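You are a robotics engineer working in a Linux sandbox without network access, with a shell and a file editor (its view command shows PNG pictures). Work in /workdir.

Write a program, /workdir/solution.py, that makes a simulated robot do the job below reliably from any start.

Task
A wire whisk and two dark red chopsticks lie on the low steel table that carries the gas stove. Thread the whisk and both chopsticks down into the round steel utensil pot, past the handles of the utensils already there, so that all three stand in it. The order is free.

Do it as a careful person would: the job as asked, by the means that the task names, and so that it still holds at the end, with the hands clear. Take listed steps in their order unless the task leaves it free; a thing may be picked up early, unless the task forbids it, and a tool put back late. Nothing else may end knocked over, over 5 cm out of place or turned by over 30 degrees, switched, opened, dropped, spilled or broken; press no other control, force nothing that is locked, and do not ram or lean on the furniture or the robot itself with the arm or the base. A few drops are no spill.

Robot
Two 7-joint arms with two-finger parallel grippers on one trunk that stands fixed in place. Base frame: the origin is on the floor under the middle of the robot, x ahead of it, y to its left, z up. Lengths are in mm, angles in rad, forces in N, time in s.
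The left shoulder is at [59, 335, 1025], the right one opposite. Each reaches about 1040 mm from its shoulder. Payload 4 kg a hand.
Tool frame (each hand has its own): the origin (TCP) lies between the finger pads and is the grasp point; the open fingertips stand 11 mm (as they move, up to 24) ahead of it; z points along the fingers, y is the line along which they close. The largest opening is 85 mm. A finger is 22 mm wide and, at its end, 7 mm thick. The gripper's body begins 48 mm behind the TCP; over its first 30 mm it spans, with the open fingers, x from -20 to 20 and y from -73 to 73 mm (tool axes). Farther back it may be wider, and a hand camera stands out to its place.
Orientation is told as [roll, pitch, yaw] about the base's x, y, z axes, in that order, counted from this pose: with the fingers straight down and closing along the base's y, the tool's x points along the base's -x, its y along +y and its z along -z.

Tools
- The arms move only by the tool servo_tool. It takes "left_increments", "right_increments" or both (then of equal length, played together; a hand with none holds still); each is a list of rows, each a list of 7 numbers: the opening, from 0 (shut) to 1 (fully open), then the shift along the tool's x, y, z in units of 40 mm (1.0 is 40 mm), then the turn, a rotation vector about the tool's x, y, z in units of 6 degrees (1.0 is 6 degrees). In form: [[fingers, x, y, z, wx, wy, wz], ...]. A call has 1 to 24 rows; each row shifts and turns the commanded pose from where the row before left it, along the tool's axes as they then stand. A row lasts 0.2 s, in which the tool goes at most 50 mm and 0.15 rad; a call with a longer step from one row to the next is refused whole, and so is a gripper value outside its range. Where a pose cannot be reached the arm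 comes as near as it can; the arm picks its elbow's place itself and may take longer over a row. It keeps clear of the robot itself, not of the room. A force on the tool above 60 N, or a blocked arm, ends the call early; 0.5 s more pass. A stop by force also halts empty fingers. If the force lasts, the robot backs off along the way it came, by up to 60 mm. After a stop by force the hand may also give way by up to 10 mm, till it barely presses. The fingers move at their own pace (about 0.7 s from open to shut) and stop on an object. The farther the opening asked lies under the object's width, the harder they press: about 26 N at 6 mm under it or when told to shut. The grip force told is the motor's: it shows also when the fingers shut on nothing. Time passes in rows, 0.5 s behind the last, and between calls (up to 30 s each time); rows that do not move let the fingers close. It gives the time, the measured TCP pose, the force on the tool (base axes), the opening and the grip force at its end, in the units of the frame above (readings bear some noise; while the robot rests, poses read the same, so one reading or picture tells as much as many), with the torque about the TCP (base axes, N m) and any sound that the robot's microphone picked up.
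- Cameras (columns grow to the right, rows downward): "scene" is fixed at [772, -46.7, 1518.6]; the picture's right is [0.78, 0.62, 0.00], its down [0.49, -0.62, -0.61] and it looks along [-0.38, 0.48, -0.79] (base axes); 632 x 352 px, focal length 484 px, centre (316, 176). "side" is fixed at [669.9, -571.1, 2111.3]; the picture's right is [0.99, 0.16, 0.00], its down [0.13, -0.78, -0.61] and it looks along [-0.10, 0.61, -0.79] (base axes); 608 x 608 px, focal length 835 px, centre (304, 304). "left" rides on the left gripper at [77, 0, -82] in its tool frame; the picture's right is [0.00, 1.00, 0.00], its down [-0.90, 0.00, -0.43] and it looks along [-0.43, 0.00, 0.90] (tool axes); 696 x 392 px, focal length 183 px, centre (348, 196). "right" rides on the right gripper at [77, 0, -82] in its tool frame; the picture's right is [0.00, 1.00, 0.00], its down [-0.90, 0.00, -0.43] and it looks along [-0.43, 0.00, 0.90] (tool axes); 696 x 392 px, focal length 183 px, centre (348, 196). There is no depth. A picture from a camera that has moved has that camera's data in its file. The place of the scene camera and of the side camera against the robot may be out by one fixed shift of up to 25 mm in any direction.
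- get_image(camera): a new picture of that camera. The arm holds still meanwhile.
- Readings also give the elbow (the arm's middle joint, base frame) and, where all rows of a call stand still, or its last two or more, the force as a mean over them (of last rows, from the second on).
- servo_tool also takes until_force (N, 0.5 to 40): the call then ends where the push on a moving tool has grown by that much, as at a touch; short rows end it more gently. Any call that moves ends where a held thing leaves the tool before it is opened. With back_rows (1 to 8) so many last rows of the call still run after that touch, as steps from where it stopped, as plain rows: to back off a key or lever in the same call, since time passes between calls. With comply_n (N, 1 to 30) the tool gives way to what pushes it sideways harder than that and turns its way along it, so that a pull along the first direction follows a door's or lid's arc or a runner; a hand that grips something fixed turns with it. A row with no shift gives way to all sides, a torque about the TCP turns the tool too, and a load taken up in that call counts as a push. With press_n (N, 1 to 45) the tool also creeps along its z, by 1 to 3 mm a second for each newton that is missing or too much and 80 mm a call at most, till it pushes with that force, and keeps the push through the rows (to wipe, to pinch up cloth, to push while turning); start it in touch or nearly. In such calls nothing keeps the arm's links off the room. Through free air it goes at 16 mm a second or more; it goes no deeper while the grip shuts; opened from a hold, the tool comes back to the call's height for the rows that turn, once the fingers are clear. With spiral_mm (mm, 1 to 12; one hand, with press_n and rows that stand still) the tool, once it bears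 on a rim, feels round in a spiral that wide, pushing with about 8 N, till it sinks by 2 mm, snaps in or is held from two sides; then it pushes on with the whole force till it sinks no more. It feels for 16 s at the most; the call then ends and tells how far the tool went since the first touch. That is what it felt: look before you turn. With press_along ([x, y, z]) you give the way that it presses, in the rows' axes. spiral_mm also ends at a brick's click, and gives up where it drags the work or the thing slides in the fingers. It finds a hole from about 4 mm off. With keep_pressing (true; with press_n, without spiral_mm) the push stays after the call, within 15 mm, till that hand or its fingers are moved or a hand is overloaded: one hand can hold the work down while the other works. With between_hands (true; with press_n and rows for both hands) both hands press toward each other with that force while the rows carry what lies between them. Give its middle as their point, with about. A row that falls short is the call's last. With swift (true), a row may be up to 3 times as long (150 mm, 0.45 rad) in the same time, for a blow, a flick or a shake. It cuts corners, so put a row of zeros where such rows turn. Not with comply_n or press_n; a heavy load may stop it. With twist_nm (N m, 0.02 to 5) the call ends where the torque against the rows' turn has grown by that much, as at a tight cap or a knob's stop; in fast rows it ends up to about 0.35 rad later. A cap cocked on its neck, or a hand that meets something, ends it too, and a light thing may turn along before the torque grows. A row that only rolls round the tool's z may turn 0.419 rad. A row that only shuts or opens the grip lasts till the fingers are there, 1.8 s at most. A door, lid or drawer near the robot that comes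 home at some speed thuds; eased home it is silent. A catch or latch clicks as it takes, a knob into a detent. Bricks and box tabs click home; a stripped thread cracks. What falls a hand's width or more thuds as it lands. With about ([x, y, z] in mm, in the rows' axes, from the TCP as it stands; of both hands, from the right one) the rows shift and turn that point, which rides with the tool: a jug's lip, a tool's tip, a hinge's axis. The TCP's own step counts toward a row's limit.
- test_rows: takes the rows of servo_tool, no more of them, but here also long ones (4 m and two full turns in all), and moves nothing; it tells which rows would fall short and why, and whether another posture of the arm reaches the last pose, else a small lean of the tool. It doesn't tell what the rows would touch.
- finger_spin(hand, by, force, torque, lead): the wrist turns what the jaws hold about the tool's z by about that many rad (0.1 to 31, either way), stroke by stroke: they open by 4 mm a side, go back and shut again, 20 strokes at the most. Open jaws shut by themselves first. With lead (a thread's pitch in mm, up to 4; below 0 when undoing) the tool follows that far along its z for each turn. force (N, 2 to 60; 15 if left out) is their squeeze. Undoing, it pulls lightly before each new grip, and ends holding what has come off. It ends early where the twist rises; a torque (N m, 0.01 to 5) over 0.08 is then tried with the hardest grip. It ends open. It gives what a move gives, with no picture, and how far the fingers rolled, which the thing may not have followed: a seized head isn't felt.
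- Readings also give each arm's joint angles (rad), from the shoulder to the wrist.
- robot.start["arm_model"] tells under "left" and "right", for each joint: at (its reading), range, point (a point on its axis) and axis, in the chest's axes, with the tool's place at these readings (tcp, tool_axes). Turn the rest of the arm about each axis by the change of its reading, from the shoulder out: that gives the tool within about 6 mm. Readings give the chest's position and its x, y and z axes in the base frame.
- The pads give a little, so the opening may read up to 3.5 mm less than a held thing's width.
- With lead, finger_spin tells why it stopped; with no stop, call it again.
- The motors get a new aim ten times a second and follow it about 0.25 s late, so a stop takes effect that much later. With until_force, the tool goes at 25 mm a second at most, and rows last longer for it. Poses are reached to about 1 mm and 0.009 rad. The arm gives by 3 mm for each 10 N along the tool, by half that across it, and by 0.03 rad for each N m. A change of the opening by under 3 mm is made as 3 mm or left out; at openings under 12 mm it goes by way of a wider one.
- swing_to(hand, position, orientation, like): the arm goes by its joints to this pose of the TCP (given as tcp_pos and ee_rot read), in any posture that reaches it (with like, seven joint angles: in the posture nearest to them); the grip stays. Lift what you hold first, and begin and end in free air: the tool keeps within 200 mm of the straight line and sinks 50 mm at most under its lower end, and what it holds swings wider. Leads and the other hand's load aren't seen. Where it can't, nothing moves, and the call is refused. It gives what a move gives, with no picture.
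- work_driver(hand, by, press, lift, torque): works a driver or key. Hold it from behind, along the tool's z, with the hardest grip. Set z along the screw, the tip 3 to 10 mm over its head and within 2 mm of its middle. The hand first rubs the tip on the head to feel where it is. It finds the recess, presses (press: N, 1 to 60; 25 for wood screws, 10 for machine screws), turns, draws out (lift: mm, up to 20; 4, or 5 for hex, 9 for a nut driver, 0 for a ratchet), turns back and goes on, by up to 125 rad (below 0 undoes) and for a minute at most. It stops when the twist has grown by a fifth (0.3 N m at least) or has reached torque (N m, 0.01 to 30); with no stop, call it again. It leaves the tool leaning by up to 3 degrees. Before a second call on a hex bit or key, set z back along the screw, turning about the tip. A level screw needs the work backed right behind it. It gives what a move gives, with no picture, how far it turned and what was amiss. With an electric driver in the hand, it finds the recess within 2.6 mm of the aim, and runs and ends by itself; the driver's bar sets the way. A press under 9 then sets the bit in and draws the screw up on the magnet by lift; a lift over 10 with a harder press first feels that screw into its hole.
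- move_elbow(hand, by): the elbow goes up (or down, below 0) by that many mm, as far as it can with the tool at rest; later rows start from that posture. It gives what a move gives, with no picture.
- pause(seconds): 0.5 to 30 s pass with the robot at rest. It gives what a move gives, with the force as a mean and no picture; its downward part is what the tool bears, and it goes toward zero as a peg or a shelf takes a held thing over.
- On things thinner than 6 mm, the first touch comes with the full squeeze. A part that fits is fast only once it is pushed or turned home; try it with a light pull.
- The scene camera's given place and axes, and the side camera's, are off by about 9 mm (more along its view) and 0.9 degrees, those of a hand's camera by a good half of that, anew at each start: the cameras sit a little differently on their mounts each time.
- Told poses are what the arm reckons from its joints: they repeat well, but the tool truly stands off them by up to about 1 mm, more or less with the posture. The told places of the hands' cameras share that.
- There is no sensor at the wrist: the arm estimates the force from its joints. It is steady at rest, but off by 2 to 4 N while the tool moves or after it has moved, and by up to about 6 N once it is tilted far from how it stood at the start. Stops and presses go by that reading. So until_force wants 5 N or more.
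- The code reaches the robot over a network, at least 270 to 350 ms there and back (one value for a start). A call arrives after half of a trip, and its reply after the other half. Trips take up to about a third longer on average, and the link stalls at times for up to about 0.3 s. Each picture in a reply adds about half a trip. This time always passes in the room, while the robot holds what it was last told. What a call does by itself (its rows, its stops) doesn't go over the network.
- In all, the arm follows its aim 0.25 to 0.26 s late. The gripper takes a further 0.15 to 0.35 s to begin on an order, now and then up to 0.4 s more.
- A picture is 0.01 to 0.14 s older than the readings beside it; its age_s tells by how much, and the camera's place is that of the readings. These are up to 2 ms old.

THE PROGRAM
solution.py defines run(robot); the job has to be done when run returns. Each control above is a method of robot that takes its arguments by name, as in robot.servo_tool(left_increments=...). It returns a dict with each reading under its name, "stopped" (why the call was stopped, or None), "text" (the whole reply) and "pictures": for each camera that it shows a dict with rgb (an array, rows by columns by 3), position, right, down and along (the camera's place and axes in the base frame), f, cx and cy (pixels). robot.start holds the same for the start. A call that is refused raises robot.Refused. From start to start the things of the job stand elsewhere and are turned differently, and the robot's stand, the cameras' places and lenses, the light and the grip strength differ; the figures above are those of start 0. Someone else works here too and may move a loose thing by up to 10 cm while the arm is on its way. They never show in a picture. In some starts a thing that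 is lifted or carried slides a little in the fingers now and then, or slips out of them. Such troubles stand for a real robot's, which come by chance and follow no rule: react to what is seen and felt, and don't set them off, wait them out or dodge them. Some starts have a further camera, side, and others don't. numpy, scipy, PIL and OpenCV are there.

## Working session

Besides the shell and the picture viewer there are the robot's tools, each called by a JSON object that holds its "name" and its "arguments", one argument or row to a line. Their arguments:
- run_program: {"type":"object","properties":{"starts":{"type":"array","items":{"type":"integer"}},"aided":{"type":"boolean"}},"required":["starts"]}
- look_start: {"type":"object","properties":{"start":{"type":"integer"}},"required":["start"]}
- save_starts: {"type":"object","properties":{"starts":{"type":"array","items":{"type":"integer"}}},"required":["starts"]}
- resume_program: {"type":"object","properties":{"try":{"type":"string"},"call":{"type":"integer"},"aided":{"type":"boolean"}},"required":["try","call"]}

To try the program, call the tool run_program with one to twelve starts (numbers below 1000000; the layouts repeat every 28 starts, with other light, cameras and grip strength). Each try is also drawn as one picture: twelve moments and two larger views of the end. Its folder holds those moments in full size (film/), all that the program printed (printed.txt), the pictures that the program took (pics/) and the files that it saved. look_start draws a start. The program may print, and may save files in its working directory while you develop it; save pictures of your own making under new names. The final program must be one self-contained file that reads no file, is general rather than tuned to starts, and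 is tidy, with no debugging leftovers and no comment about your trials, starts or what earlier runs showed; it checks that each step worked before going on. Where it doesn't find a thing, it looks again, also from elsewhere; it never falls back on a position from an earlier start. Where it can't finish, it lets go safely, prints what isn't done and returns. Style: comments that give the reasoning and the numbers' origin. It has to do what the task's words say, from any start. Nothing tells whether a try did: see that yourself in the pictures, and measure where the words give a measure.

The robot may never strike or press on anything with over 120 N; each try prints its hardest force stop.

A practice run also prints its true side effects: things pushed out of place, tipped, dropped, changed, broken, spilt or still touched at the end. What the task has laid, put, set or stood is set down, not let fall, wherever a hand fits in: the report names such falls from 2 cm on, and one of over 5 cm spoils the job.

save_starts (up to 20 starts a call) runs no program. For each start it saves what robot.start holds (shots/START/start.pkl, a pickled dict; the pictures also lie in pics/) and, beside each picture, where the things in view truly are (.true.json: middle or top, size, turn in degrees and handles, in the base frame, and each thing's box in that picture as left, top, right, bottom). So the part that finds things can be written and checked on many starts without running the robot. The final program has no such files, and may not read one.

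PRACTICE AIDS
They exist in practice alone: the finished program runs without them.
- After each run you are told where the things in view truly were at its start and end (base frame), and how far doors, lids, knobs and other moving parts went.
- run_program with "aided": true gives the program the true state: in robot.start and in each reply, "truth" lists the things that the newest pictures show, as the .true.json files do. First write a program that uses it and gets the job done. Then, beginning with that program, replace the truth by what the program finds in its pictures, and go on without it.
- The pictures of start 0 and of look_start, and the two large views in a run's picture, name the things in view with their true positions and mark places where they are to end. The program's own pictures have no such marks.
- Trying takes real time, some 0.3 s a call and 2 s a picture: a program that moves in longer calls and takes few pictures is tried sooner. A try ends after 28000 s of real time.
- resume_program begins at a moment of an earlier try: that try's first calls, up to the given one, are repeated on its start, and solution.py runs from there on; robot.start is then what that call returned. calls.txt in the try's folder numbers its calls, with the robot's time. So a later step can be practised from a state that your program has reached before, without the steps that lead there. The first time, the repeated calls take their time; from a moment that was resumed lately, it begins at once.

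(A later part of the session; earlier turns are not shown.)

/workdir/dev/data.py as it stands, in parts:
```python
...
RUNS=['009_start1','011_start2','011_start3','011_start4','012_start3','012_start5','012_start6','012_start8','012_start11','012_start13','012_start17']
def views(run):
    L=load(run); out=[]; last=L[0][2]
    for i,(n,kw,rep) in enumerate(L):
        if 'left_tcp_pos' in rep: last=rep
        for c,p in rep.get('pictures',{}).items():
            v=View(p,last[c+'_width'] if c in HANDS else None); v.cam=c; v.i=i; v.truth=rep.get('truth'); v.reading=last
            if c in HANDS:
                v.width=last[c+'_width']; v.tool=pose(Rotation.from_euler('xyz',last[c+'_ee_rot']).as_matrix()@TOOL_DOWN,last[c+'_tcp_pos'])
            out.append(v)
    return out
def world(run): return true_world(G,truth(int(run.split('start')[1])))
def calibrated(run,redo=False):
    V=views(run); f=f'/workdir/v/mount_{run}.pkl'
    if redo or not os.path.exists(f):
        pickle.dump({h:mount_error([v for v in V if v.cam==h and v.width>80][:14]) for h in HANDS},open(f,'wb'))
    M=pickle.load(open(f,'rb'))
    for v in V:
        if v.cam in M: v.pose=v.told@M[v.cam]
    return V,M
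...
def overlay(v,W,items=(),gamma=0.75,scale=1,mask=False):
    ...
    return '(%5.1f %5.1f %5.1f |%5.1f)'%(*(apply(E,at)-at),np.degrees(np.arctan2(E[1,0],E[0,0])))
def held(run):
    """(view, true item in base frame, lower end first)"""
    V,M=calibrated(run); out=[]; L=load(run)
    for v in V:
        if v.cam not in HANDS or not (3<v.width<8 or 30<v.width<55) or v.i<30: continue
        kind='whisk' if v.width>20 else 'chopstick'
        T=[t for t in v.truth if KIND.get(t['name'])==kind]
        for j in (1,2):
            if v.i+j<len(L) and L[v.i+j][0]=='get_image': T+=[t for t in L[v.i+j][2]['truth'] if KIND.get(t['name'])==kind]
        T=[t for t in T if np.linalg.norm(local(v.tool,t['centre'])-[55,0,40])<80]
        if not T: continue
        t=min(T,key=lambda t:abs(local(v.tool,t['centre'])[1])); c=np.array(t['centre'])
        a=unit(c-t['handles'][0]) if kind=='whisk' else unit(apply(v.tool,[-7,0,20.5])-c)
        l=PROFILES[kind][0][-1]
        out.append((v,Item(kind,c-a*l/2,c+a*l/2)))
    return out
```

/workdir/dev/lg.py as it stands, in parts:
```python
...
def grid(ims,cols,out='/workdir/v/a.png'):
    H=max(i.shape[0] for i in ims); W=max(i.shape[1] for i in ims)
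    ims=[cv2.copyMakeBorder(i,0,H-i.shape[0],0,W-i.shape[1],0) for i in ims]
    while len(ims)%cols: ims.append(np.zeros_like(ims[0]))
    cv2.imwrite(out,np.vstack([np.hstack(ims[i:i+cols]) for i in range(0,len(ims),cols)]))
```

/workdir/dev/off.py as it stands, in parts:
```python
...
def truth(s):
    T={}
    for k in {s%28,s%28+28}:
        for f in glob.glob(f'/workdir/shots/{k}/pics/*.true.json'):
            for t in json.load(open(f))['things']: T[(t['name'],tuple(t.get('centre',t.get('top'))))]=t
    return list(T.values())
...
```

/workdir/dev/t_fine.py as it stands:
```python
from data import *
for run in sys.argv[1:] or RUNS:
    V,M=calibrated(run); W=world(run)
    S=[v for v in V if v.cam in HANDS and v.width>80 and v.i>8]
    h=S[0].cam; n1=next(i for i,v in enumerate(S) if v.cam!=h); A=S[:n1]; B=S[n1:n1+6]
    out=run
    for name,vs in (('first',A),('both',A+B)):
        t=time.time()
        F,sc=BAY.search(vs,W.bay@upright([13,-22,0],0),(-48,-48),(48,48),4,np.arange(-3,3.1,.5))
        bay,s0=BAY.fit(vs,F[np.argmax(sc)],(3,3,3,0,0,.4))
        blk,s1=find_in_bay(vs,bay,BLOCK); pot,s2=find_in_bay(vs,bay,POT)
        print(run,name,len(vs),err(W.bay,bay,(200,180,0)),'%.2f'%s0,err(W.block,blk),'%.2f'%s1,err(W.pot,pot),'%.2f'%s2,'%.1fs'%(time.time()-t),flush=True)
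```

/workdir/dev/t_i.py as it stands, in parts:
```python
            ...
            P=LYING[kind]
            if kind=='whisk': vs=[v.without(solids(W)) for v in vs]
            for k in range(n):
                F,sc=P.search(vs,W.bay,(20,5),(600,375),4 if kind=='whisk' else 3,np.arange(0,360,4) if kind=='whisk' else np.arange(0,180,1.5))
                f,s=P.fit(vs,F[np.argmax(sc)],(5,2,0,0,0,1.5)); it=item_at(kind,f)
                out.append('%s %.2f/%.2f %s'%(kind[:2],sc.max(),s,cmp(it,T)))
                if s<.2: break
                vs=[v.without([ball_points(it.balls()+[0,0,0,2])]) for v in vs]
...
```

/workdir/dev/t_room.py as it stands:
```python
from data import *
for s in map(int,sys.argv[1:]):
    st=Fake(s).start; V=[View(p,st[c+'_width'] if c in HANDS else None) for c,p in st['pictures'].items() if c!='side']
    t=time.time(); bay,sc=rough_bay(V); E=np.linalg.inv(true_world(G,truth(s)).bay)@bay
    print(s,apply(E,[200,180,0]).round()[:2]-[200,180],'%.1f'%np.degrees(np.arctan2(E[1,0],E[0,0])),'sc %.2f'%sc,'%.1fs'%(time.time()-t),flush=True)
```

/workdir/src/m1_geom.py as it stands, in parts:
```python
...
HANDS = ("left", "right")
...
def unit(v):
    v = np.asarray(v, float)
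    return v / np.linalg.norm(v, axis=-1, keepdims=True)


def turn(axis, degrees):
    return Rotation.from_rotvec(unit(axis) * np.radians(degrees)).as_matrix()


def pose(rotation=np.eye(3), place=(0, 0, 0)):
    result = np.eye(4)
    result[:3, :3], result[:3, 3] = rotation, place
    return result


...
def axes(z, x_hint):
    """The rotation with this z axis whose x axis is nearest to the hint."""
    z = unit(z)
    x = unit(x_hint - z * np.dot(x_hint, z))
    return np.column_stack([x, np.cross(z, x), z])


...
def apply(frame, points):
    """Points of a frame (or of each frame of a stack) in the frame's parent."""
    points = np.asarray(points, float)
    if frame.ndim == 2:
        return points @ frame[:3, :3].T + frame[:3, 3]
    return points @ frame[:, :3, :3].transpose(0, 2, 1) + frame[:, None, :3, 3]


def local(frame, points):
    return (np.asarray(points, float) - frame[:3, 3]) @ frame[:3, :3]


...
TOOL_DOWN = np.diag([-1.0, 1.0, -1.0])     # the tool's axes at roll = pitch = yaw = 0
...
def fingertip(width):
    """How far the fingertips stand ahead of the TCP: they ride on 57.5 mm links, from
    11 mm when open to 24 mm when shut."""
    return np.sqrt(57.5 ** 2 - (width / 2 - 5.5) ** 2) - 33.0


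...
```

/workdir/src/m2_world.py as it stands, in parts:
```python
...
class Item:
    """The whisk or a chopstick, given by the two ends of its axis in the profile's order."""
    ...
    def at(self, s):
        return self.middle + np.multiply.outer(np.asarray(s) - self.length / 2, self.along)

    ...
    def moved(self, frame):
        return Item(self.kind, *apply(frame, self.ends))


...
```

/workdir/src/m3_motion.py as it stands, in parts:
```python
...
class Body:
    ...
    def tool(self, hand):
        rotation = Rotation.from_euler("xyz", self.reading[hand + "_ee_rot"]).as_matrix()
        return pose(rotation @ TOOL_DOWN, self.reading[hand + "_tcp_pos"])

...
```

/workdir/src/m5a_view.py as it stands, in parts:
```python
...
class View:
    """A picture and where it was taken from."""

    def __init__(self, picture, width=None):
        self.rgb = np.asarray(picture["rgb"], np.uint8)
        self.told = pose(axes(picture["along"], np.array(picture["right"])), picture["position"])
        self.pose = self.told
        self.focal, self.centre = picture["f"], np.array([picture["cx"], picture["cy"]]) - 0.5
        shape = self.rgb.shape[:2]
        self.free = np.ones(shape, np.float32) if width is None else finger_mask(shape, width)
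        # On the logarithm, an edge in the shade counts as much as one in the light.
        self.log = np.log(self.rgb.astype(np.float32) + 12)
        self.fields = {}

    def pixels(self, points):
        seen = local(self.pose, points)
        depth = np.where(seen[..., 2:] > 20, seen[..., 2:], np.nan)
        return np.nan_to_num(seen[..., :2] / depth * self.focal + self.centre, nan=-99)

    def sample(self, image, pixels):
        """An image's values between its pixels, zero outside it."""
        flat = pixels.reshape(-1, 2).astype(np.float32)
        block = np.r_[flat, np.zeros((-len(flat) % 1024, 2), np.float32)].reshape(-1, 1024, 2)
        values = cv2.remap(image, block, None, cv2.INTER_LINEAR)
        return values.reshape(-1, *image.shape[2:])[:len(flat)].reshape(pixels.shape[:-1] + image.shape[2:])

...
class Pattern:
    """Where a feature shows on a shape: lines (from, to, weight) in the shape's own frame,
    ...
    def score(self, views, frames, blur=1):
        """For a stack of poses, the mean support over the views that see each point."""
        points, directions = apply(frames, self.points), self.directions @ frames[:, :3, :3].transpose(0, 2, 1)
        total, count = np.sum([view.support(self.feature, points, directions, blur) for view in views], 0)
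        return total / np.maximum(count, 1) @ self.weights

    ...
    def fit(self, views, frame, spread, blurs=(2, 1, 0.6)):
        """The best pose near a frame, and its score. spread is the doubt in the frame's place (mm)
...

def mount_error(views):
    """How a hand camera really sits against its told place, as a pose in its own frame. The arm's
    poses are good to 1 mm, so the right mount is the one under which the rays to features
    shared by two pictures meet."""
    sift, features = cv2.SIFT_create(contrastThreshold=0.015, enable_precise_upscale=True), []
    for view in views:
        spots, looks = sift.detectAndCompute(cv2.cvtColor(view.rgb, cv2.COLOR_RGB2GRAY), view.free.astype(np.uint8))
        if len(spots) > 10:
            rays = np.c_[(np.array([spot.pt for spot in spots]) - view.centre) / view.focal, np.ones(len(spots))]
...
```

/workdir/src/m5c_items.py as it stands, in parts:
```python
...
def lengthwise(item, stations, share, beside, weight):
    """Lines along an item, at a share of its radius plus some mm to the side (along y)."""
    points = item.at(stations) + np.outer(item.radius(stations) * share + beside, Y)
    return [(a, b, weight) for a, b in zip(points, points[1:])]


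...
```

View /workdir/v/a.png

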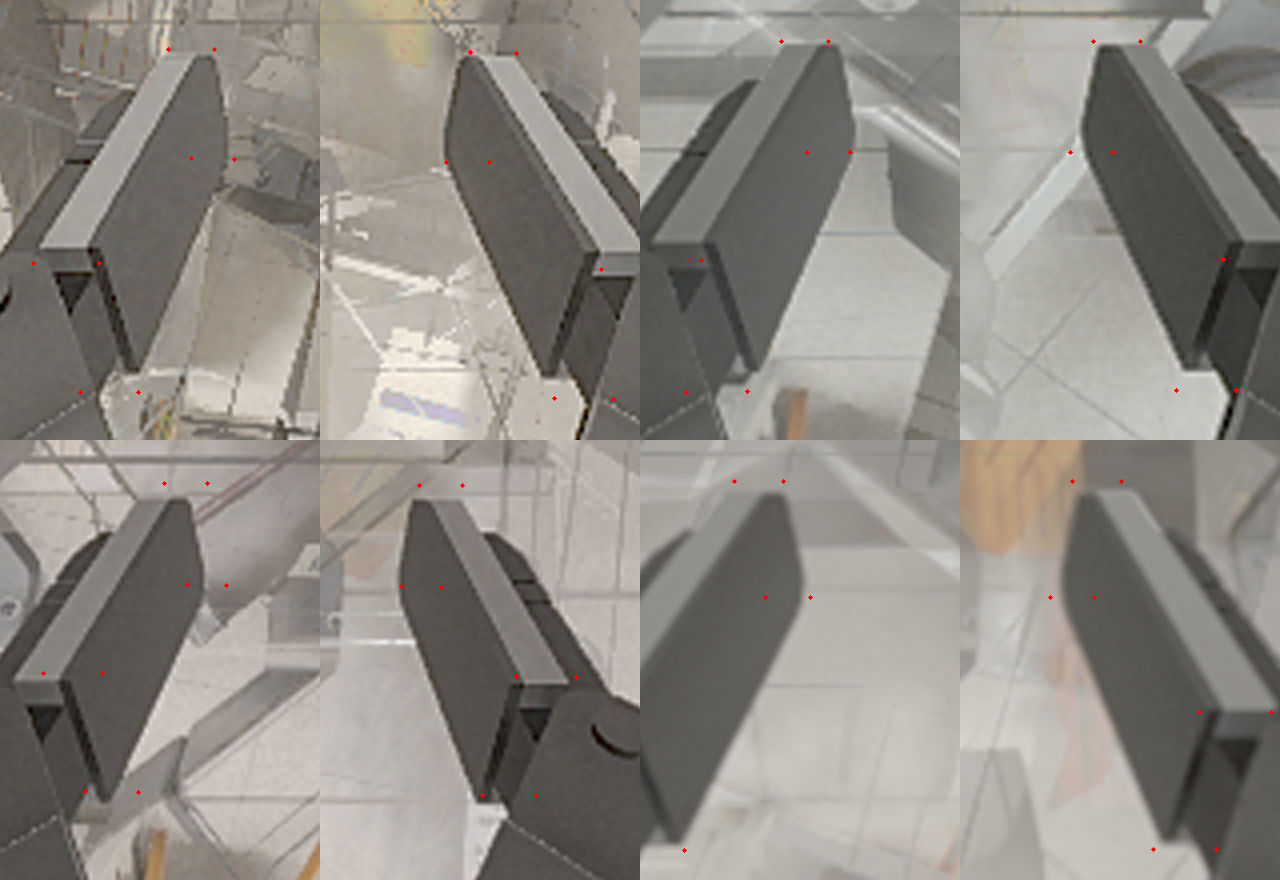

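```bash
cd /workdir/dev; cat > t_g2.py <<'E'
from data import *
import copy
tip=fingertip(85.2); h=42.6
def lines(par):
    far,near,tipz,back,outer,cham=par
    L=[]
    for s in (-1,1):
        L+=[((far,s*h,back),(far,s*h,tipz-1),1),((far+1,s*h,tipz),(near-1,s*h,tipz),1),((near,s*(h+cham),back),(near,s*(h+cham),tipz),1),
            ((near,s*(h+outer),back),(near,s*(h+outer),tipz),1),((near,s*(h+1),tipz),(near,s*(h+outer),tipz),2),((near,s*(h+1),back),(near,s*(h+outer),back),2)]
    return L
par=np.array([-11,11,tip,tip-36,7.2,1.])
C=[]
for run in RUNS:
    V,M=calibrated(run)
    for hand in HANDS:
        S=[v for v in V if v.cam==hand and v.width>84][:7]
        st=copy.copy(S[0]); st.log=np.median([v.log for v in S],0); st.free=np.ones_like(st.free); st.fields={}
        st.pose=np.linalg.inv(st.tool)@st.pose; st.told=np.linalg.inv(st.tool)@st.told; C.append(st)
for rnd in range(3):
    P=Pattern(edges,3,lines(par)); F=[]
    for st in C:
        r=[P.fit([st],pose(),(3,3,3,.2,.2,.2),(3,2,1,.6)) for _ in range(2)]; f,s=max(r,key=lambda a:a[1]); F.append(f)
        if rnd==2: print(f[:3,3].round(1),'%.2f %.2f'%(r[0][1],r[1][1]))
    m=np.mean([f[:3,3] for f in F],0); print('mean',m.round(2),np.std([f[:3,3] for f in F],0).round(2))
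    for k in range(6):
        ds=np.arange(-2,2.1,.2); sc=[np.mean([Pattern(edges,3,lines(par+np.eye(6)[k]*d)).score([st],f[None],.6)[0] for st,f in zip(C,F)]) for d in ds]
        par[k]+=ds[np.argmax(sc)]
    par[:2]+=m[0]; par[2:4]+=m[2]
    print(par.round(1))
print(C[0].told.round(4))
E
python3 t_g2.py
```

```text
mean [-0.18 -0.33 -1.72] [1.02 1.48 2.19]
[-10.6  10.6   8.8 -26.6   6.8   1.8]
mean [-0.08 -0.32  0.16] [1.02 1.49 2.21]
[-10.5  10.5   9.  -26.4   6.8   1.8]
[-0.2  0.6  0.2] 0.59 0.59
[-0.4  2.1  2.4] 0.62 0.62
[ 0.1 -0.6  2.3] 0.57 0.57
[1.  1.2 1.6] 0.63 0.63
[-0.1  0.3  1.1] 0.58 0.58
[-0.6  0.  -0.1] 0.60 0.60
[-0.2  0.5 -0.8] 0.63 0.63
[-0.9  0.9 -1.2] 0.65 0.65
[ 0.4  0.6 -1. ] 0.60 0.60
[-1.  -1.5  0.5] 0.60 0.60
[ 1.7 -2.1 -2.3] 0.60 0.60
[ 1.3  0.5 -0.6] 0.65 0.65
[ 0.1 -0.3 -2. ] 0.60 0.60
[-0.2 -1.  -2.2] 0.63 0.63
[ 0.5 -0.6 -0.1] 0.62 0.62
[ 1.  -0.5  0.4] 0.63 0.63
[-0.2 -0.2  1.1] 0.65 0.65
[-1.7  0.   2.4] 0.64 0.64
[-0.  -0.4 -1. ] 0.59 0.59
[-3.  -1.8  5.2] 0.58 0.58
[ 1.3 -5.5 -6.2] 0.64 0.65
[0.3 0.9 0.7] 0.59 0.59
mean [-0.03 -0.32  0.01] [1.02 1.49 2.2 ]
[-10.5  10.5   9.  -26.4   6.8   1.8]
[[ 1.100e-03 -9.038e-01 -4.279e-01  7.680e+01]
 [ 1.000e+00  1.000e-04  2.400e-03  0.000e+00]
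 [-2.100e-03 -4.279e-01  9.038e-01 -8.230e+01]
 [ 0.000e+00  0.000e+00  0.000e+00  1.000e+00]]
```

```bash
cd /workdir; python3 - <<'E'
s=open('src/m5a_view.py').read()
s=s.replace('''    """A picture and where it was taken from."""

    def __init__(self, picture, width=None):
''','''    """A picture and where it was taken from; a hand's camera also has its tool's pose and opening."""

    def __init__(self, picture, tool=None, width=None):
''').replace("        self.pose = self.told\n","        self.pose, self.tool = self.told, tool\n")
a=s.index('def mount_error')
s=s[:a]+'''# The open pads' edges in the tool frame, read from pictures: inner face, then the side that
# faces the camera.
PADS = Pattern(edges, 3, [(np.multiply(a, (1, side, 1)), np.multiply(b, (1, side, 1)), weight)
                          for side in (-1, 1) for a, b, weight in [
    ((-10.5, 42.6, -26.4), (-10.5, 42.6, 8), 1), ((-9.5, 42.6, 9), (9.5, 42.6, 9), 1),
    ((10.5, 44.4, -26.4), (10.5, 44.4, 9), 1), ((10.5, 49.4, -26.4), (10.5, 49.4, 9), 1),
    ((10.5, 43.6, 9), (10.5, 49.4, 9), 2), ((10.5, 43.6, -26.4), (10.5, 49.4, -26.4), 2)]])


def pads_in_camera(views):
    """The point between the open pads in the camera's frame, as seen and as told.
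    In the median of the views only the fingers stay sharp."""
    still = copy.copy(views[0])
    still.log, still.free = np.median([view.log for view in views], 0), np.ones_like(still.free)
    still.pose, still.fields = np.linalg.inv(still.tool) @ still.told, {}
    seen, _ = max((PADS.fit([still], pose(), (4, 4, 5, 0.4, 0.4, 0.4), (4, 2, 1, 0.6)) for _ in range(4)),
                  key=lambda fit: fit[1])
    middle = PADS.points.mean(0)
    return local(still.pose, apply(seen, middle)), local(still.pose, middle)


def mount_error(views):
    """How a hand camera really sits against its told place, as a pose in its own frame. The arm's
    poses are good to 1 mm, so the right mount is the one under which the open fingers show where
    they are, and the rays to features shared by two pictures meet."""
    sift, features = cv2.SIFT_create(contrastThreshold=0.015, enable_precise_upscale=True), []
    for view in views:
        spots, looks = sift.detectAndCompute(cv2.cvtColor(view.rgb, cv2.COLOR_RGB2GRAY), view.free.astype(np.uint8))
        if len(spots) > 10:
            rays = np.c_[(np.array([spot.pt for spot in spots]) - view.centre) / view.focal, np.ones(len(spots))]
            features.append((view, rays, np.sqrt(looks / (looks.sum(1, keepdims=True) + 1e-9))))
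    pads_seen, pads_told = pads_in_camera(views)

    def mount(x):
        rotation = Rotation.from_rotvec(x * 0.01).as_matrix()       # x in usual errors
        return pose(rotation, pads_told - rotation @ pads_seen)

    def misses(x, a, b, rays_a, rays_b):
        between = np.linalg.inv(a.told @ mount(x)) @ b.told @ mount(x)
        essential = np.cross(np.eye(3), unit(between[:3, 3])) @ between[:3, :3]
        line_a, line_b = rays_b @ essential.T, rays_a @ essential
        return a.focal * (rays_a * line_a).sum(1) / np.sqrt((line_a[:, :2] ** 2 + line_b[:, :2] ** 2).sum(1))

    x, pairs = np.zeros(3), []
    for (a, rays_a, looks_a), (b, rays_b, looks_b) in itertools.combinations(features, 2):
        found = [(m.queryIdx, m.trainIdx) for m, runner_up in cv2.BFMatcher().knnMatch(looks_a, looks_b, k=2)
                 if m.distance < 0.8 * runner_up.distance]
        if found and np.linalg.norm(a.told[:3, 3] - b.told[:3, 3]) > 30:
            rays = rays_a[[i for i, _ in found]], rays_b[[j for _, j in found]]
            near = abs(misses(x, a, b, *rays)) < 8
            pairs.append((a, b, rays[0][near], rays[1][near]))
    for scale in (2, 0.7, 0.3):         # px; gleams move between views and must not count
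        x = optimize.least_squares(lambda x: np.concatenate([misses(x, *pair) for pair in pairs] + [0.3 * x]),
                                   x, loss="cauchy", f_scale=scale).x
    return mount(x)
'''
open('src/m5a_view.py','w').write(s)
s=open('dev/data.py').read()
s=s.replace("v=View(p,last[c+'_width'] if c in HANDS else None)","v=View(p,None,last[c+'_width'] if c in HANDS else None)").replace("v.width>80][:14]","v.width>84 and v.i>2][:7]")
open('dev/data.py','w').write(s)
s=open('dev/t_room.py').read()
s=s.replace("View(p,","View(p,None,")
open('dev/t_room.py','w').write(s)
E
rm v/mount_*; cd dev; python3 t_fine.py $(echo 009_start1 011_start2 011_start3 011_start4 012_start3) > /tmp/a.txt & python3 t_fine.py 012_start5 012_start6 012_start8 012_start11 012_start13 012_start17; wait; cat /tmp/a.txt
```

```text
012_start5 first 5 ( -2.0   0.2   0.8 | -0.2) 0.45 ( -0.5   1.5   0.8 |  0.3) 0.47 ( -0.7   0.4   0.8 |136.2) 0.46 4.6s
012_start5 both 11 ( -1.1   1.2   0.1 |  0.2) 0.40 (  0.8   1.9   0.1 | -0.1) 0.46 (  1.0   2.5   0.1 | 46.0) 0.46 8.1s
012_start6 first 5 (  0.3  -1.8   0.8 | -0.1) 0.44 (  0.9  -1.1   0.8 | -0.5) 0.50 (  0.8  -1.1   0.8 | 39.2) 0.47 3.8s
012_start6 both 11 (  0.6  -2.1   0.8 | -0.1) 0.44 (  0.9  -1.3   0.8 | -0.3) 0.47 (  0.9  -1.4   0.8 | 39.3) 0.46 8.3s
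012_start8 first 6 ( -1.0  -1.2   0.2 | -0.1) 0.46 ( -0.5  -0.8   0.2 | -0.2) 0.48 ( -0.4  -0.8   0.2 | 38.3) 0.49 5.2s
012_start8 both 12 ( -1.7  -1.4  -0.0 | -0.1) 0.45 ( -1.0  -1.0  -0.0 | -0.4) 0.47 ( -1.0  -1.0  -0.0 | 39.2) 0.47 9.2s
012_start11 first 5 ( -0.9  -2.0  -1.3 |  0.1) 0.46 (  0.7  -0.7  -1.3 |  0.2) 0.47 ( -2.1  -2.0  -1.3 | 49.1) 0.47 4.1s
012_start11 both 11 (  0.3  -1.3   0.4 |  0.2) 0.46 (  0.6  -0.3   0.4 | -0.1) 0.48 ( -0.0  -0.5   0.4 | 39.8) 0.46 8.3s
012_start13 first 5 ( -1.2  -0.1  -1.4 |  0.1) 0.46 ( -0.4   0.3  -1.4 | -0.4) 0.51 ( -0.5   0.3  -1.4 | 38.1) 0.48 4.4s
012_start13 both 11 ( -1.8  -0.8  -0.5 |  0.0) 0.44 ( -0.6  -0.5  -0.5 | -0.2) 0.46 ( -0.2  -0.6  -0.5 | 37.0) 0.45 8.7s
012_start17 first 2 (  1.5   1.3   0.8 |  0.2) 0.40 (  1.5   0.6   0.8 | -1.9) 0.41 (  4.2   3.3   0.8 |137.5) 0.41 1.8s
012_start17 both 8 ( -0.4   1.0   1.3 | -0.1) 0.43 ( -0.6   1.0   1.3 | -0.5) 0.49 ( -0.3   0.5   1.3 |  4.8) 0.51 6.2s
009_start1 first 5 ( -0.7   1.0  -0.6 | -0.2) 0.42 ( -0.3   1.1  -0.6 | -0.5) 0.49 ( -0.9   0.5  -0.6 | 17.4) 0.47 4.5s
009_start1 both 11 ( -0.4   1.6   1.1 |  0.0) 0.45 (  0.6   2.3   1.1 | -0.1) 0.47 (  0.4   2.4   1.1 | 37.6) 0.45 8.0s
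011_start2 first 5 ( -1.6  -0.4   1.1 |  0.0) 0.46 ( -0.2   0.6   1.1 | -0.2) 0.52 ( -0.3   1.1   1.1 | 37.3) 0.47 3.7s
011_start2 both 11 ( -2.3  -0.1   1.1 | -0.1) 0.47 ( -1.2   0.7   1.1 | -0.1) 0.49 ( -1.4   0.6   1.1 | 38.5) 0.46 8.3s
011_start3 first 5 (  0.2  -0.1   0.2 | -0.1) 0.45 (  0.3   0.7   0.2 | -0.3) 0.52 (  0.4   0.2   0.2 | 37.7) 0.48 4.3s
011_start3 both 11 (  0.8   0.2   1.0 |  0.0) 0.46 (  0.9   0.9   1.0 | -0.1) 0.49 (  1.0   0.5   1.0 | 38.7) 0.46 8.4s
011_start4 first 6 (  0.5  -1.2   0.2 | -0.2) 0.47 (  0.2  -1.2   0.2 | -0.5) 0.49 (  0.8  -1.9   0.2 | -1.3) 0.52 4.9s
011_start4 both 12 ( -0.5  -0.5  -0.8 | -0.3) 0.44 (  0.3  -0.8  -0.8 | -0.7) 0.46 (  0.9  -0.9  -0.8 | 39.1) 0.45 9.2s
012_start3 first 5 (  0.5  -0.6   0.3 |  0.0) 0.45 (  0.7   0.7   0.3 | -0.2) 0.52 (  0.2   0.5   0.3 | 37.8) 0.48 4.7s
012_start3 both 11 (  0.8   0.3   1.2 |  0.1) 0.46 (  1.2   1.1   1.2 | -0.0) 0.49 (  0.8   0.5   1.2 | 48.3) 0.44 9.0s
```

```bash
cd /workdir/dev; cat > t_hw.py <<'E'
from data import *
def held_pattern(item,R=10.,sf=127.):
    L=[]
    for side in (-1,1):
        L+=lengthwise(item,[15,60],0,side*R,.5)+lengthwise(item,[60,sf-9],0,side*R,1)
        L+=lengthwise(item,[136,176,196],side*.92,0,.5)+lengthwise(item,[140,176,196],side,side*4,-.5)
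        L+=lengthwise(item,[sf+3,sf+13],0,side*10.5,-1)
    top=item.at(sf)-axes(item.along,Z)[:,0]*6
    L+=[(top-4*Y,top+4*Y,3)]
    return Pattern(edges,3,L)
def desc(x): return np.array([np.degrees(np.arcsin(-x.along[2])),np.degrees(np.arcsin(-x.along[1])),*x.ends[0]])
if __name__=='__main__':
  rows=[]
  for run in RUNS[1:]:
    for v,t in held(run):
        if t.kind!='whisk': continue
        t=t.moved(np.linalg.inv(v.tool))
        # frame at the grip, x toward the lower end
        g=t.at(200); a=unit(t.along*[1,0,1]); F=pose(np.column_stack([-a,Y,np.cross(-a,Y)]),g*[1,0,1])
        it=Item('whisk',[200,0,0],[-89,0,0]); P=held_pattern(it)
        r=[P.fit([v],v.tool@F,(5,1.5,4,0,4,4),(4,2,1,.6)) for _ in range(3)]
        f,s=max(r,key=lambda a:a[1]); got=it.moved(np.linalg.inv(v.tool)@f)
        d=desc(got)-desc(t); rows.append(d)
        print(run,v.i,desc(t).round(0),d.round(1),np.round([a[1] for a in r],2),'grip',got.at(200).round(),v.width)
  print(np.median(rows,0).round(1),np.std(rows,0).round(1))
E
python3 t_hw.py
```

```text
011_start2 83 [ -1.  -3. 186.  -5.  -2.] [ 9.7  4.  -4.9  7.1 43.2] [0.33 0.34 0.34] grip [-17.  -2.  13.] 40.9
011_start2 92 [  2.  -1. 171.   0.  13.] [ 8.3  3.2 -4.   8.  36. ] [0.31 0.31 0.31] grip [-30.   1.  11.] 35.6
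011_start2 96 [  3.  -2. 172.  -1.  13.] [11.6  3.5 -4.7  9.  47.9] [0.42 0.41 0.4 ] grip [-26.   2.  12.] 35.6
011_start2 100 [  2.  -1. 171.   0.  11.] [  3.9  12.8 -25.   40.6  14.6] [0.12 0.14 0.12] grip [-49.   1.   4.] 35.6
011_start3 76 [ -8.  -2. 184.  -4. -24.] [11.   4.  -5.9  8.4 48. ] [0.33 0.33 0.32] grip [-21.  -1.  13.] 42.0
011_start3 81 [ -7.  -3. 185.  -5. -22.] [ 8.6  4.   2.7  9.6 32.3] [0.27 0.27 0.27] grip [-12.   0.   6.] 42.0
011_start3 85 [ -8.  -3. 184.  -4. -23.] [ -4.3   6.5 -12.9  19.  -20.5] [0.09 0.1  0.1 ] grip [-24.   1.  -3.] 42.0
011_start4 92 [ 30.  -1. 167.  -5.  95.] [  6.4  -0.2 -10.3  -2.6  19.8] [0.41 0.42 0.42] grip [-5. -4. -3.] 41.5
011_start4 99 [ 29.  -0. 167.  -1.  97.] [ 5.9  1.3 -9.3  0.6 20.1] [0.46 0.45 0.45] grip [-5. -4.  2.] 41.5
011_start4 103 [ 31.  -1. 164.  -2.  97.] [ 5.9  1.5 -9.5  1.4 16.4] [0.47 0.47 0.47] grip [-6. -4. -5.] 41.5
011_start4 107 [ 29.  -0. 166.  -1.  94.] [  4.2   6.7 -19.8  25.5   4.5] [0.22 0.25 0.21] grip [-19.   3. -11.] 41.5
012_start3 106 [-16.  -4. 181. -11. -39.] [ 4.4  2.1 -4.2  2.9 21.7] [0.32 0.32 0.32] grip [-19.  -0.  22.] 43.2
012_start3 112 [-15.  -5. 182. -13. -36.] [ 8.6  3.3 -4.   5.4 38.5] [0.32 0.32 0.33] grip [-21.  -1.  25.] 43.2
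012_start3 116 [-15.  -5. 182. -12. -37.] [ -2.9   8.6 -16.5  25.9 -14.3] [-0.    0.08  0.03] grip [-24.   2.  12.] 43.2
012_start5 86 [ -5.  -3. 186.  -5. -15.] [ 4.8  3.3 -2.3  4.1 23.8] [0.33 0.32 0.32] grip [-17.  -2.  11.] 41.6
012_start5 92 [ -6.  -3. 186.  -3. -15.] [11.8  0.7 -6.7 -3.6 46.1] [0.27 0.29 0.27] grip [-19.   0.  10.] 41.6
012_start5 96 [ -6.  -3. 186.  -3. -15.] [ 7.3 12.4 -4.3 34.8 29.4] [0.14 0.15 0.14] grip [-16.  -0.   9.] 41.6
012_start6 133 [ -7.   4. 184.  10. -28.] [16.  -4.  -0.8 -9.3 64.7] [0.33 0.33 0.24] grip [-15.   1.   6.] 43.2
012_start6 138 [ -5.   4. 181.   7. -21.] [ 9.6 -0.1 -5.   2.9 43.2] [0.28 0.28 0.29] grip [-23.  -2.   7.] 41.0
012_start6 142 [ -5.   3. 181.   7. -20.] [ 9.2 -0.8  2.   2.9 39.9] [0.27 0.27 0.27] grip [-17.   1.   4.] 41.0
012_start6 146 [ -5.   3. 180.   7. -22.] [  3.1   3.6 -13.   17.8   8.4] [0.15 0.16 0.18] grip [-31.   1.  -5.] 41.0
012_start8 116 [  6.  -0. 188.  -3.  17.] [ 15.1  -1.9 -11.1  -2.9  57.2] [0.34 0.34 0.31] grip [-10.   2.   4.] 41.0
012_start8 138 [ 27.  -9. 167. -21.  97.] [  9.    4.5 -12.3   4.1  38.7] [0.42 0.43 0.42] grip [-5. -2. 17.] 42.5
012_start8 145 [ 28.  -9. 167. -19.  98.] [ 5.5  6.2 -8.7  8.4 33.2] [0.48 0.47 0.46] grip [-9. -3. 21.] 42.5
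012_start8 149 [ 28.  -8. 166. -18.  97.] [  4.7  15.  -15.   40.5  11.8] [0.19 0.19 0.19] grip [-16.  -2.   2.] 42.5
012_start11 85 [ -5.  -2. 184.  -3. -12.] [13.2  3.4 -5.   5.4 55.9] [0.28 0.29 0.28] grip [-19.  -2.  15.] 41.2
012_start11 90 [ -1.  -3. 180.  -5.   3.] [ 13.6   4.2 -10.    8.3  57.7] [0.31 0.32 0.31] grip [-25.  -1.  16.] 38.4
012_start11 94 [ -1.  -3. 179.  -4.   3.] [11.5  2.2  0.4  4.8 47.8] [0.34 0.31 0.31] grip [-17.   3.  14.] 38.4
012_start11 98 [ -0.  -2. 173.  -2.   6.] [  6.9  13.8 -11.8  45.3  25.8] [0.09 0.1  0.09] grip [-33.   1.   8.] 36.1
012_start13 85 [  5.   1. 189.   0.  16.] [12.  -2.3 -9.6 -4.7 46.1] [0.31 0.32 0.33] grip [-12.   2.   5.] 41.2
012_start13 91 [  6.  -0. 184.  -3.  20.] [ 15.2   0.5 -13.2   3.9  59.4] [0.37 0.36 0.37] grip [-15.   1.   7.] 40.0
012_start13 95 [  6.  -1. 184.  -3.  20.] [ 14.6   1.2 -13.5   5.   58.3] [0.33 0.37 0.37] grip [-17.  -0.   7.] 40.0
012_start13 99 [  6.   0. 184.  -1.  18.] [  1.9   7.6 -12.1  26.    6.7] [0.17 0.17 0.17] grip [-25.  -2.  -1.] 40.0
012_start17 68 [ 32.  -3. 163.  -6. 105.] [ 4.2  2.  -8.4  0.1 24.7] [0.41 0.4  0.4 ] grip [-7. -2. 11.] 42.0
012_start17 72 [ 34.  -2. 159.  -5. 110.] [ 0.   3.  -1.5  4.2  6.5] [0.52 0.5  0.51] grip [-8. -3.  4.] 42.0
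012_start17 76 [ 34.  -3. 158.  -5. 109.] [ 0.5  3.5 -1.9  4.7  8.4] [0.52 0.51 0.51] grip [-8. -3.  4.] 42.0
012_start17 80 [ 33.  -2. 157.  -4. 107.] [-2.6  9.4 -5.6 29.5 -9.9] [0.22 0.22 0.22] grip [-19.   1.  -5.] 40.7
[ 7.3  3.4 -8.4  5.4 32.3] [ 5.2  4.4  5.9 13.5 21.5]
```

```bash
cd /workdir/dev; cat > t_x.py <<'E'
from data import *
R=[]
for s in range(28):
    for t in truth(s):
        if t['name']=='whisk': R.append(np.r_[turn(Z,t['yaw']).T@np.subtract(t['handles'][0],t['centre']),t['centre'][2],t['size']])
print(np.mean(R,0).round(2),np.std(R,0).round(2))
E
python3 t_x.py
python3 - <<'E'
s=open('data.py').read()
s=s.replace("        a=unit(c-t['handles'][0]) if kind","""        if kind=='whisk':
            j=max(j for j in range(v.i) if L[j][0]=='servo_tool' and v.cam+'_increments' in L[j][1] and L[j][1][v.cam+'_increments'][0]==[0.0]*7)
            Rg=Rotation.from_euler('xyz',L[j][2][v.cam+'_ee_rot']).as_matrix()@TOOL_DOWN
            B=axes(c-t['handles'][0],v.tool[:3,:3]@Rg.T@Z)   # x: up, z: along
            hp=np.array(t['handles'][0]); c=c-7.3*B[:,0]
        a=unit(c-t['handles'][0]) if kind""")
open('data.py','w').write(s)
E
cat > t_w2.py <<'E'
from data import *
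ims=[]
for run in RUNS[1:]:
    H=[(v,t) for v,t in held(run) if t.kind=='whisk']
    for v,t in H[1:2]+H[:1]*(run in('012_start3','012_start8')):
        s=np.arange(0,200,.25); y=np.arange(-20,20,.25)
        g=t.at(s)[:,None]+y[None,:,None]*unit(np.cross(t.along,v.pose[:3,3]-t.middle))
        im=(255*(v.sample(v.rgb,v.pixels(g))[...,::-1]/255)**.75).astype(np.uint8)
        im[::40,::8]=(0,0,255); im[::8,40::40]=(0,255,0)
        ims.append(im[160:,20:-20])
grid(ims[:12],12)
E
python3 t_w2.py
```

```text
[-80.08  -2.07 -13.   707.   289.    56.    53.  ] [0.25 0.5  0.   0.   0.   0.   0.  ]
```

View /workdir/v/a.png

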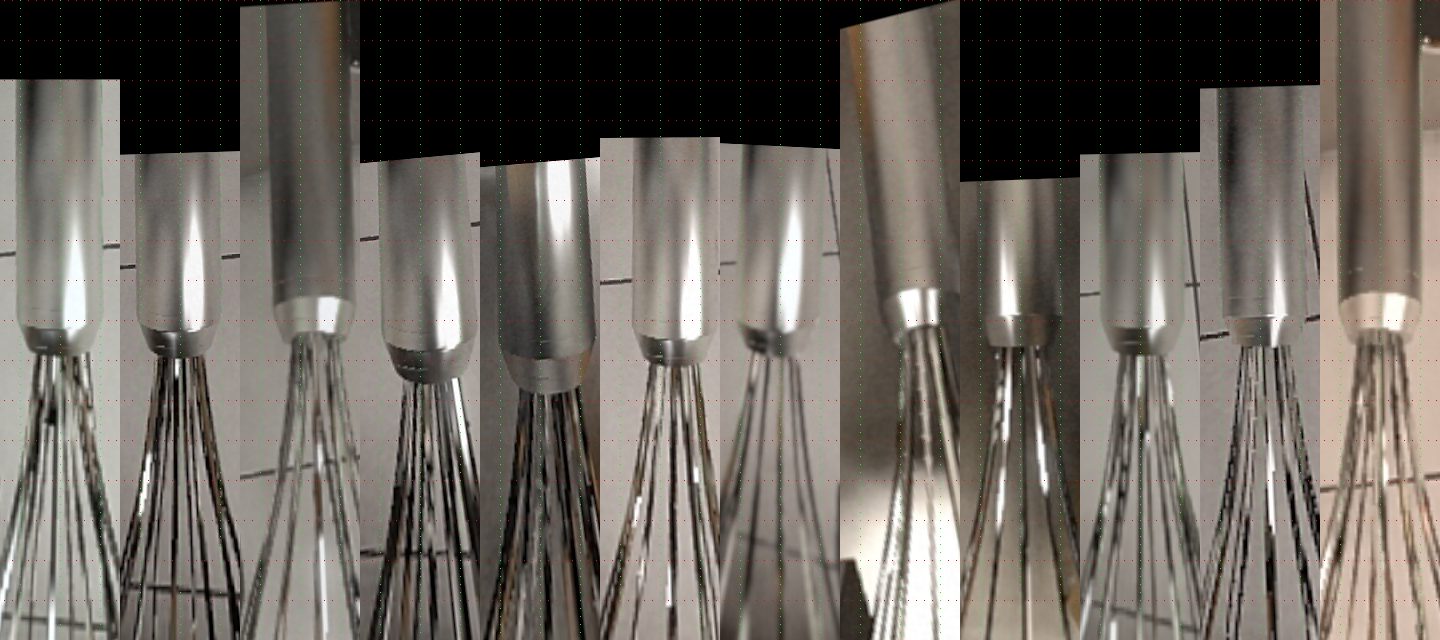

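```bash
cd /workdir/dev; python3 - <<'E'
s=open('data.py').read()
s=s.replace("c=c-7.3*B[:,0]","c=c-7.3*B[:,0]+YOFF*B[:,1]").replace("def held(run):","YOFF=0\ndef held(run):")
open('data.py','w').write(s)
E
cat > t_hw.py <<'E'
from data import *
R,sf,wire=map(float,sys.argv[1:4])
def held_pattern(item):
    L=[]
    for side in (-1,1):
        L+=lengthwise(item,[30,sf-10],0,side*R,1)
        if wire: L+=lengthwise(item,[132,176],side*.85,0,wire)+lengthwise(item,[132,176],side*.85,side*3,-wire)
        L+=lengthwise(item,[sf-2,sf+8],0,side*R,-1)
    top=item.at(sf)-Z*6.5
    L+=[(top-4*Y,top+4*Y,2)]
    return Pattern(edges,2,L)
def desc(x): return np.array([np.degrees(np.arcsin(-x.along[2])),np.degrees(np.arcsin(-x.along[1])),*x.ends[0]])
if __name__=='__main__':
  rows=[]
  for run in RUNS[1:]:
    W=world(run)
    for v,t in held(run):
        if t.kind!='whisk' or (local(W.pot,t.ends[0])[2]<140 and np.linalg.norm(local(W.pot,t.ends[0])[:2])<70): continue
        t=t.moved(np.linalg.inv(v.tool))
        g=t.at(200); a=unit(t.along*[1,0,1]); F=pose(np.column_stack([-a,Y,np.cross(-a,Y)]),g*[1,0,1])
        it=Item('whisk',[200,0,0],[-89,0,0]); P=held_pattern(it)
        r=[P.fit([v],v.tool@F,(5,1.5,4,0,4,4),(4,2,1,.6)) for _ in range(3)]
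        f,s=max(r,key=lambda a:a[1]); got=it.moved(np.linalg.inv(v.tool)@f)
        d=desc(got)-desc(t); rows.append(d)
        if len(sys.argv)>4: print(run,v.i,desc(t).round(0),d.round(1),np.round([a[1] for a in r],2),'grip',got.at(200).round(),t.at(200).round(),v.width)
  print(sys.argv[1:],np.median(rows,0).round(1),np.std(rows,0).round(1))
E
python3 t_hw.py 10.3 127 0 v & python3 t_hw.py 10.3 127 .5;  wait
```

```text
011_start2 83 [ -6.  -1. 185.  -3.  -7.] [13.   2.3 -4.3  5.4 48.6] [0.3  0.3  0.31] grip [-18.  -2.  18.] [-14.   1.  15.] 40.9
011_start2 92 [ -2.   0. 171.   2.   7.] [16.1  0.3 -7.9  4.1 56.8] [0.42 0.37 0.42] grip [-32.   3.  17.] [-29.   0.  16.] 35.6
011_start2 96 [ -2.  -0. 172.   1.   8.] [ 15.4   1.5 -12.    6.5  55. ] [0.5  0.5  0.51] grip [-35.   2.  17.] [-28.   1.  16.] 35.6
011_start3 76 [-13.  -1. 183.  -2. -29.] [ 9.5  3.1 -2.   9.1 33.2] [0.3 0.3 0.3] grip [-19.  -1.  15.] [-12.   1.  15.] 42.0
011_start3 81 [-12.  -1. 184.  -3. -27.] [ 9.8  2.5  2.1  8.2 35. ] [0.23 0.23 0.23] grip [-14.   1.  16.] [-12.   1.  15.] 42.0
011_start4 92 [ 25.  -3. 170.  -7.  90.] [ 5.2  1.  -5.7 -1.2 22.1] [0.46 0.46 0.46] grip [-10.  -3.  12.] [-12.   2.   6.] 41.5
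011_start4 99 [ 24.  -2. 169.  -2.  92.] [ 5.6  1.9 -4.7  0.5 14.3] [0.58 0.58 0.58] grip [-8. -3.  6.] [-12.   4.   9.] 41.5
011_start4 103 [ 26.  -2. 166.  -4.  93.] [ 4.3  1.9 -3.8  1.  12.1] [0.58 0.58 0.58] grip [-11.  -2.   5.] [-14.   4.   6.] 41.5
012_start3 106 [-21.  -4. 179. -11. -44.] [ 6.7  2.4  1.8  3.4 27.9] [0.13 0.21 0.13] grip [-13.  -1.  33.] [-7.  4. 27.] 43.2
012_start3 112 [-20.  -5. 180. -13. -41.] [ 1.6  2.  -2.   4.5 11.9] [0.18 0.18 0.18] grip [-12.   2.  35.] [-7.  5. 28.] 43.2
012_start5 86 [-10.  -2. 185.  -4. -20.] [ 8.9  1.5 -2.9  1.8 33.6] [0.33 0.33 0.33] grip [-18.  -2.  19.] [-12.   2.  16.] 41.6
012_start5 92 [-11.  -1. 185.  -1. -20.] [13.1 -0.5 -6.9 -5.2 50.7] [0.28 0.28 0.28] grip [-22.  -1.  22.] [-11.   2.  17.] 41.6
012_start6 133 [-13.   4. 183.  10. -34.] [ 7.1  3.2 -1.7 19.9 26.3] [0.2  0.19 0.19] grip [-17.   4.  11.] [-12.  -4.  10.] 43.2
012_start6 138 [-10.   4. 180.   7. -27.] [11.4 -0.8 -5.2  2.4 47. ] [0.29 0.31 0.3 ] grip [-25.  -0.  16.] [-17.  -5.   9.] 41.0
012_start6 142 [-10.   3. 180.   7. -25.] [ 9.3 -0.4 -4.   3.2 39.5] [0.27 0.29 0.28] grip [-24.   0.  16.] [-17.  -4.   9.] 41.0
012_start8 116 [  1.  -2. 188.  -5.  12.] [16.5  0.1 -8.7 -0.5 59.3] [0.32 0.28 0.3 ] grip [-12.   1.  12.] [-12.   2.  10.] 41.0
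012_start8 138 [ 22. -10. 169. -23.  92.] [ 12.1   5.5 -12.1   4.7  45.2] [0.49 0.51 0.51] grip [-7. -1. 24.] [-12.  14.  15.] 42.5
012_start8 145 [ 23. -10. 168. -21.  93.] [ 7.2  6.4 -5.1  6.6 17.3] [0.56 0.56 0.56] grip [-9. -1. 10.] [-12.  14.  15.] 42.5
012_start11 85 [-10.  -1. 183.  -2. -17.] [14.2  1.  -3.   1.7 54.6] [0.27 0.26 0.26] grip [-19.  -1.  22.] [-14.   1.  17.] 41.2
012_start11 90 [ -6.  -1. 179.  -3.  -2.] [14.8  2.  -7.9  5.6 57.5] [0.32 0.27 0.27] grip [-26.  -0.  23.] [-20.   1.  17.] 38.4
012_start11 94 [ -6.  -1. 179.  -2.  -3.] [13.7  1.2 -6.5  3.9 54.1] [0.33 0.31 0.31] grip [-26.   2.  24.] [-20.   2.  18.] 38.4
012_start13 85 [ -0.  -1. 189.  -2.  10.] [ 19.2   1.4 -13.3   0.5  68.9] [0.41 0.37 0.36] grip [-14.  -2.  15.] [-11.   2.  12.] 41.2
012_start13 91 [  1.  -2. 184.  -5.  15.] [ 16.1   0.8 -10.9   3.3  62. ] [0.44 0.43 0.43] grip [-17.   3.  17.] [-15.   3.  10.] 40.0
012_start13 95 [  1.  -2. 184.  -4.  14.] [ 15.1   0.4 -10.5   2.9  59.5] [0.48 0.49 0.45] grip [-18.   5.  17.] [-16.   3.  10.] 40.0
012_start17 68 [ 27.  -1. 165.  -4. 100.] [  9.9  -0.3 -13.2  -2.5  37.2] [0.49 0.49 0.48] grip [-7. -1. 16.] [-12.   1.   8.] 42.0
012_start17 72 [ 29.  -1. 161.  -3. 105.] [ 5.4  0.7 -5.2  1.7 14.4] [0.6  0.6  0.61] grip [-8. -1.  6.] [-13.  -0.   7.] 42.0
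012_start17 76 [ 29.  -1. 161.  -3. 105.] [ 3.9  1.6 -3.6  2.7 15.1] [0.59 0.61 0.61] grip [-10.  -2.  10.] [-14.   1.   7.] 42.0
['10.3', '127', '0', 'v'] [ 9.9  1.5 -5.2  3.2 39.5] [ 4.6  1.6  4.1  4.5 17.6]
['10.3', '127', '.5'] [ 8.6  1.8 -3.7  4.1 33.3] [ 5.1  1.6  3.6  3.5 18.7]
```

```bash
cd /workdir/dev; cat > t_hw2.py <<'E'
import sys; sys.argv[1:]=['10.3','127','0']
from t_hw import *
ims=[]
for run,i in (('012_start13',91),('011_start2',83),('012_start3',112),('012_start17',72)):
    v,t=[(v,t) for v,t in held(run) if v.i==i][0]; t=t.moved(np.linalg.inv(v.tool))
    g=t.at(200); a=unit(t.along*[1,0,1]); F=pose(np.column_stack([-a,Y,np.cross(-a,Y)]),g*[1,0,1])
    it=Item('whisk',[200,0,0],[-89,0,0]); P=held_pattern(it)
    f,s=P.fit([v],v.tool@F,(5,1.5,4,0,4,4),(4,2,1,.6))
    im=overlay(v,None,scale=3)
    for fr,c in ((v.tool@F,(0,0,255)),(f,(0,255,0))):
        for p in v.pixels(apply(fr,P.points)): cv2.circle(im,tuple(np.round((p+.5)*3-.5).astype(int).tolist()),2,c,-1)
    ims.append(im[:700,874:1214])
grid(ims,4)
E
python3 t_hw2.py
```

```text
(no output)
```

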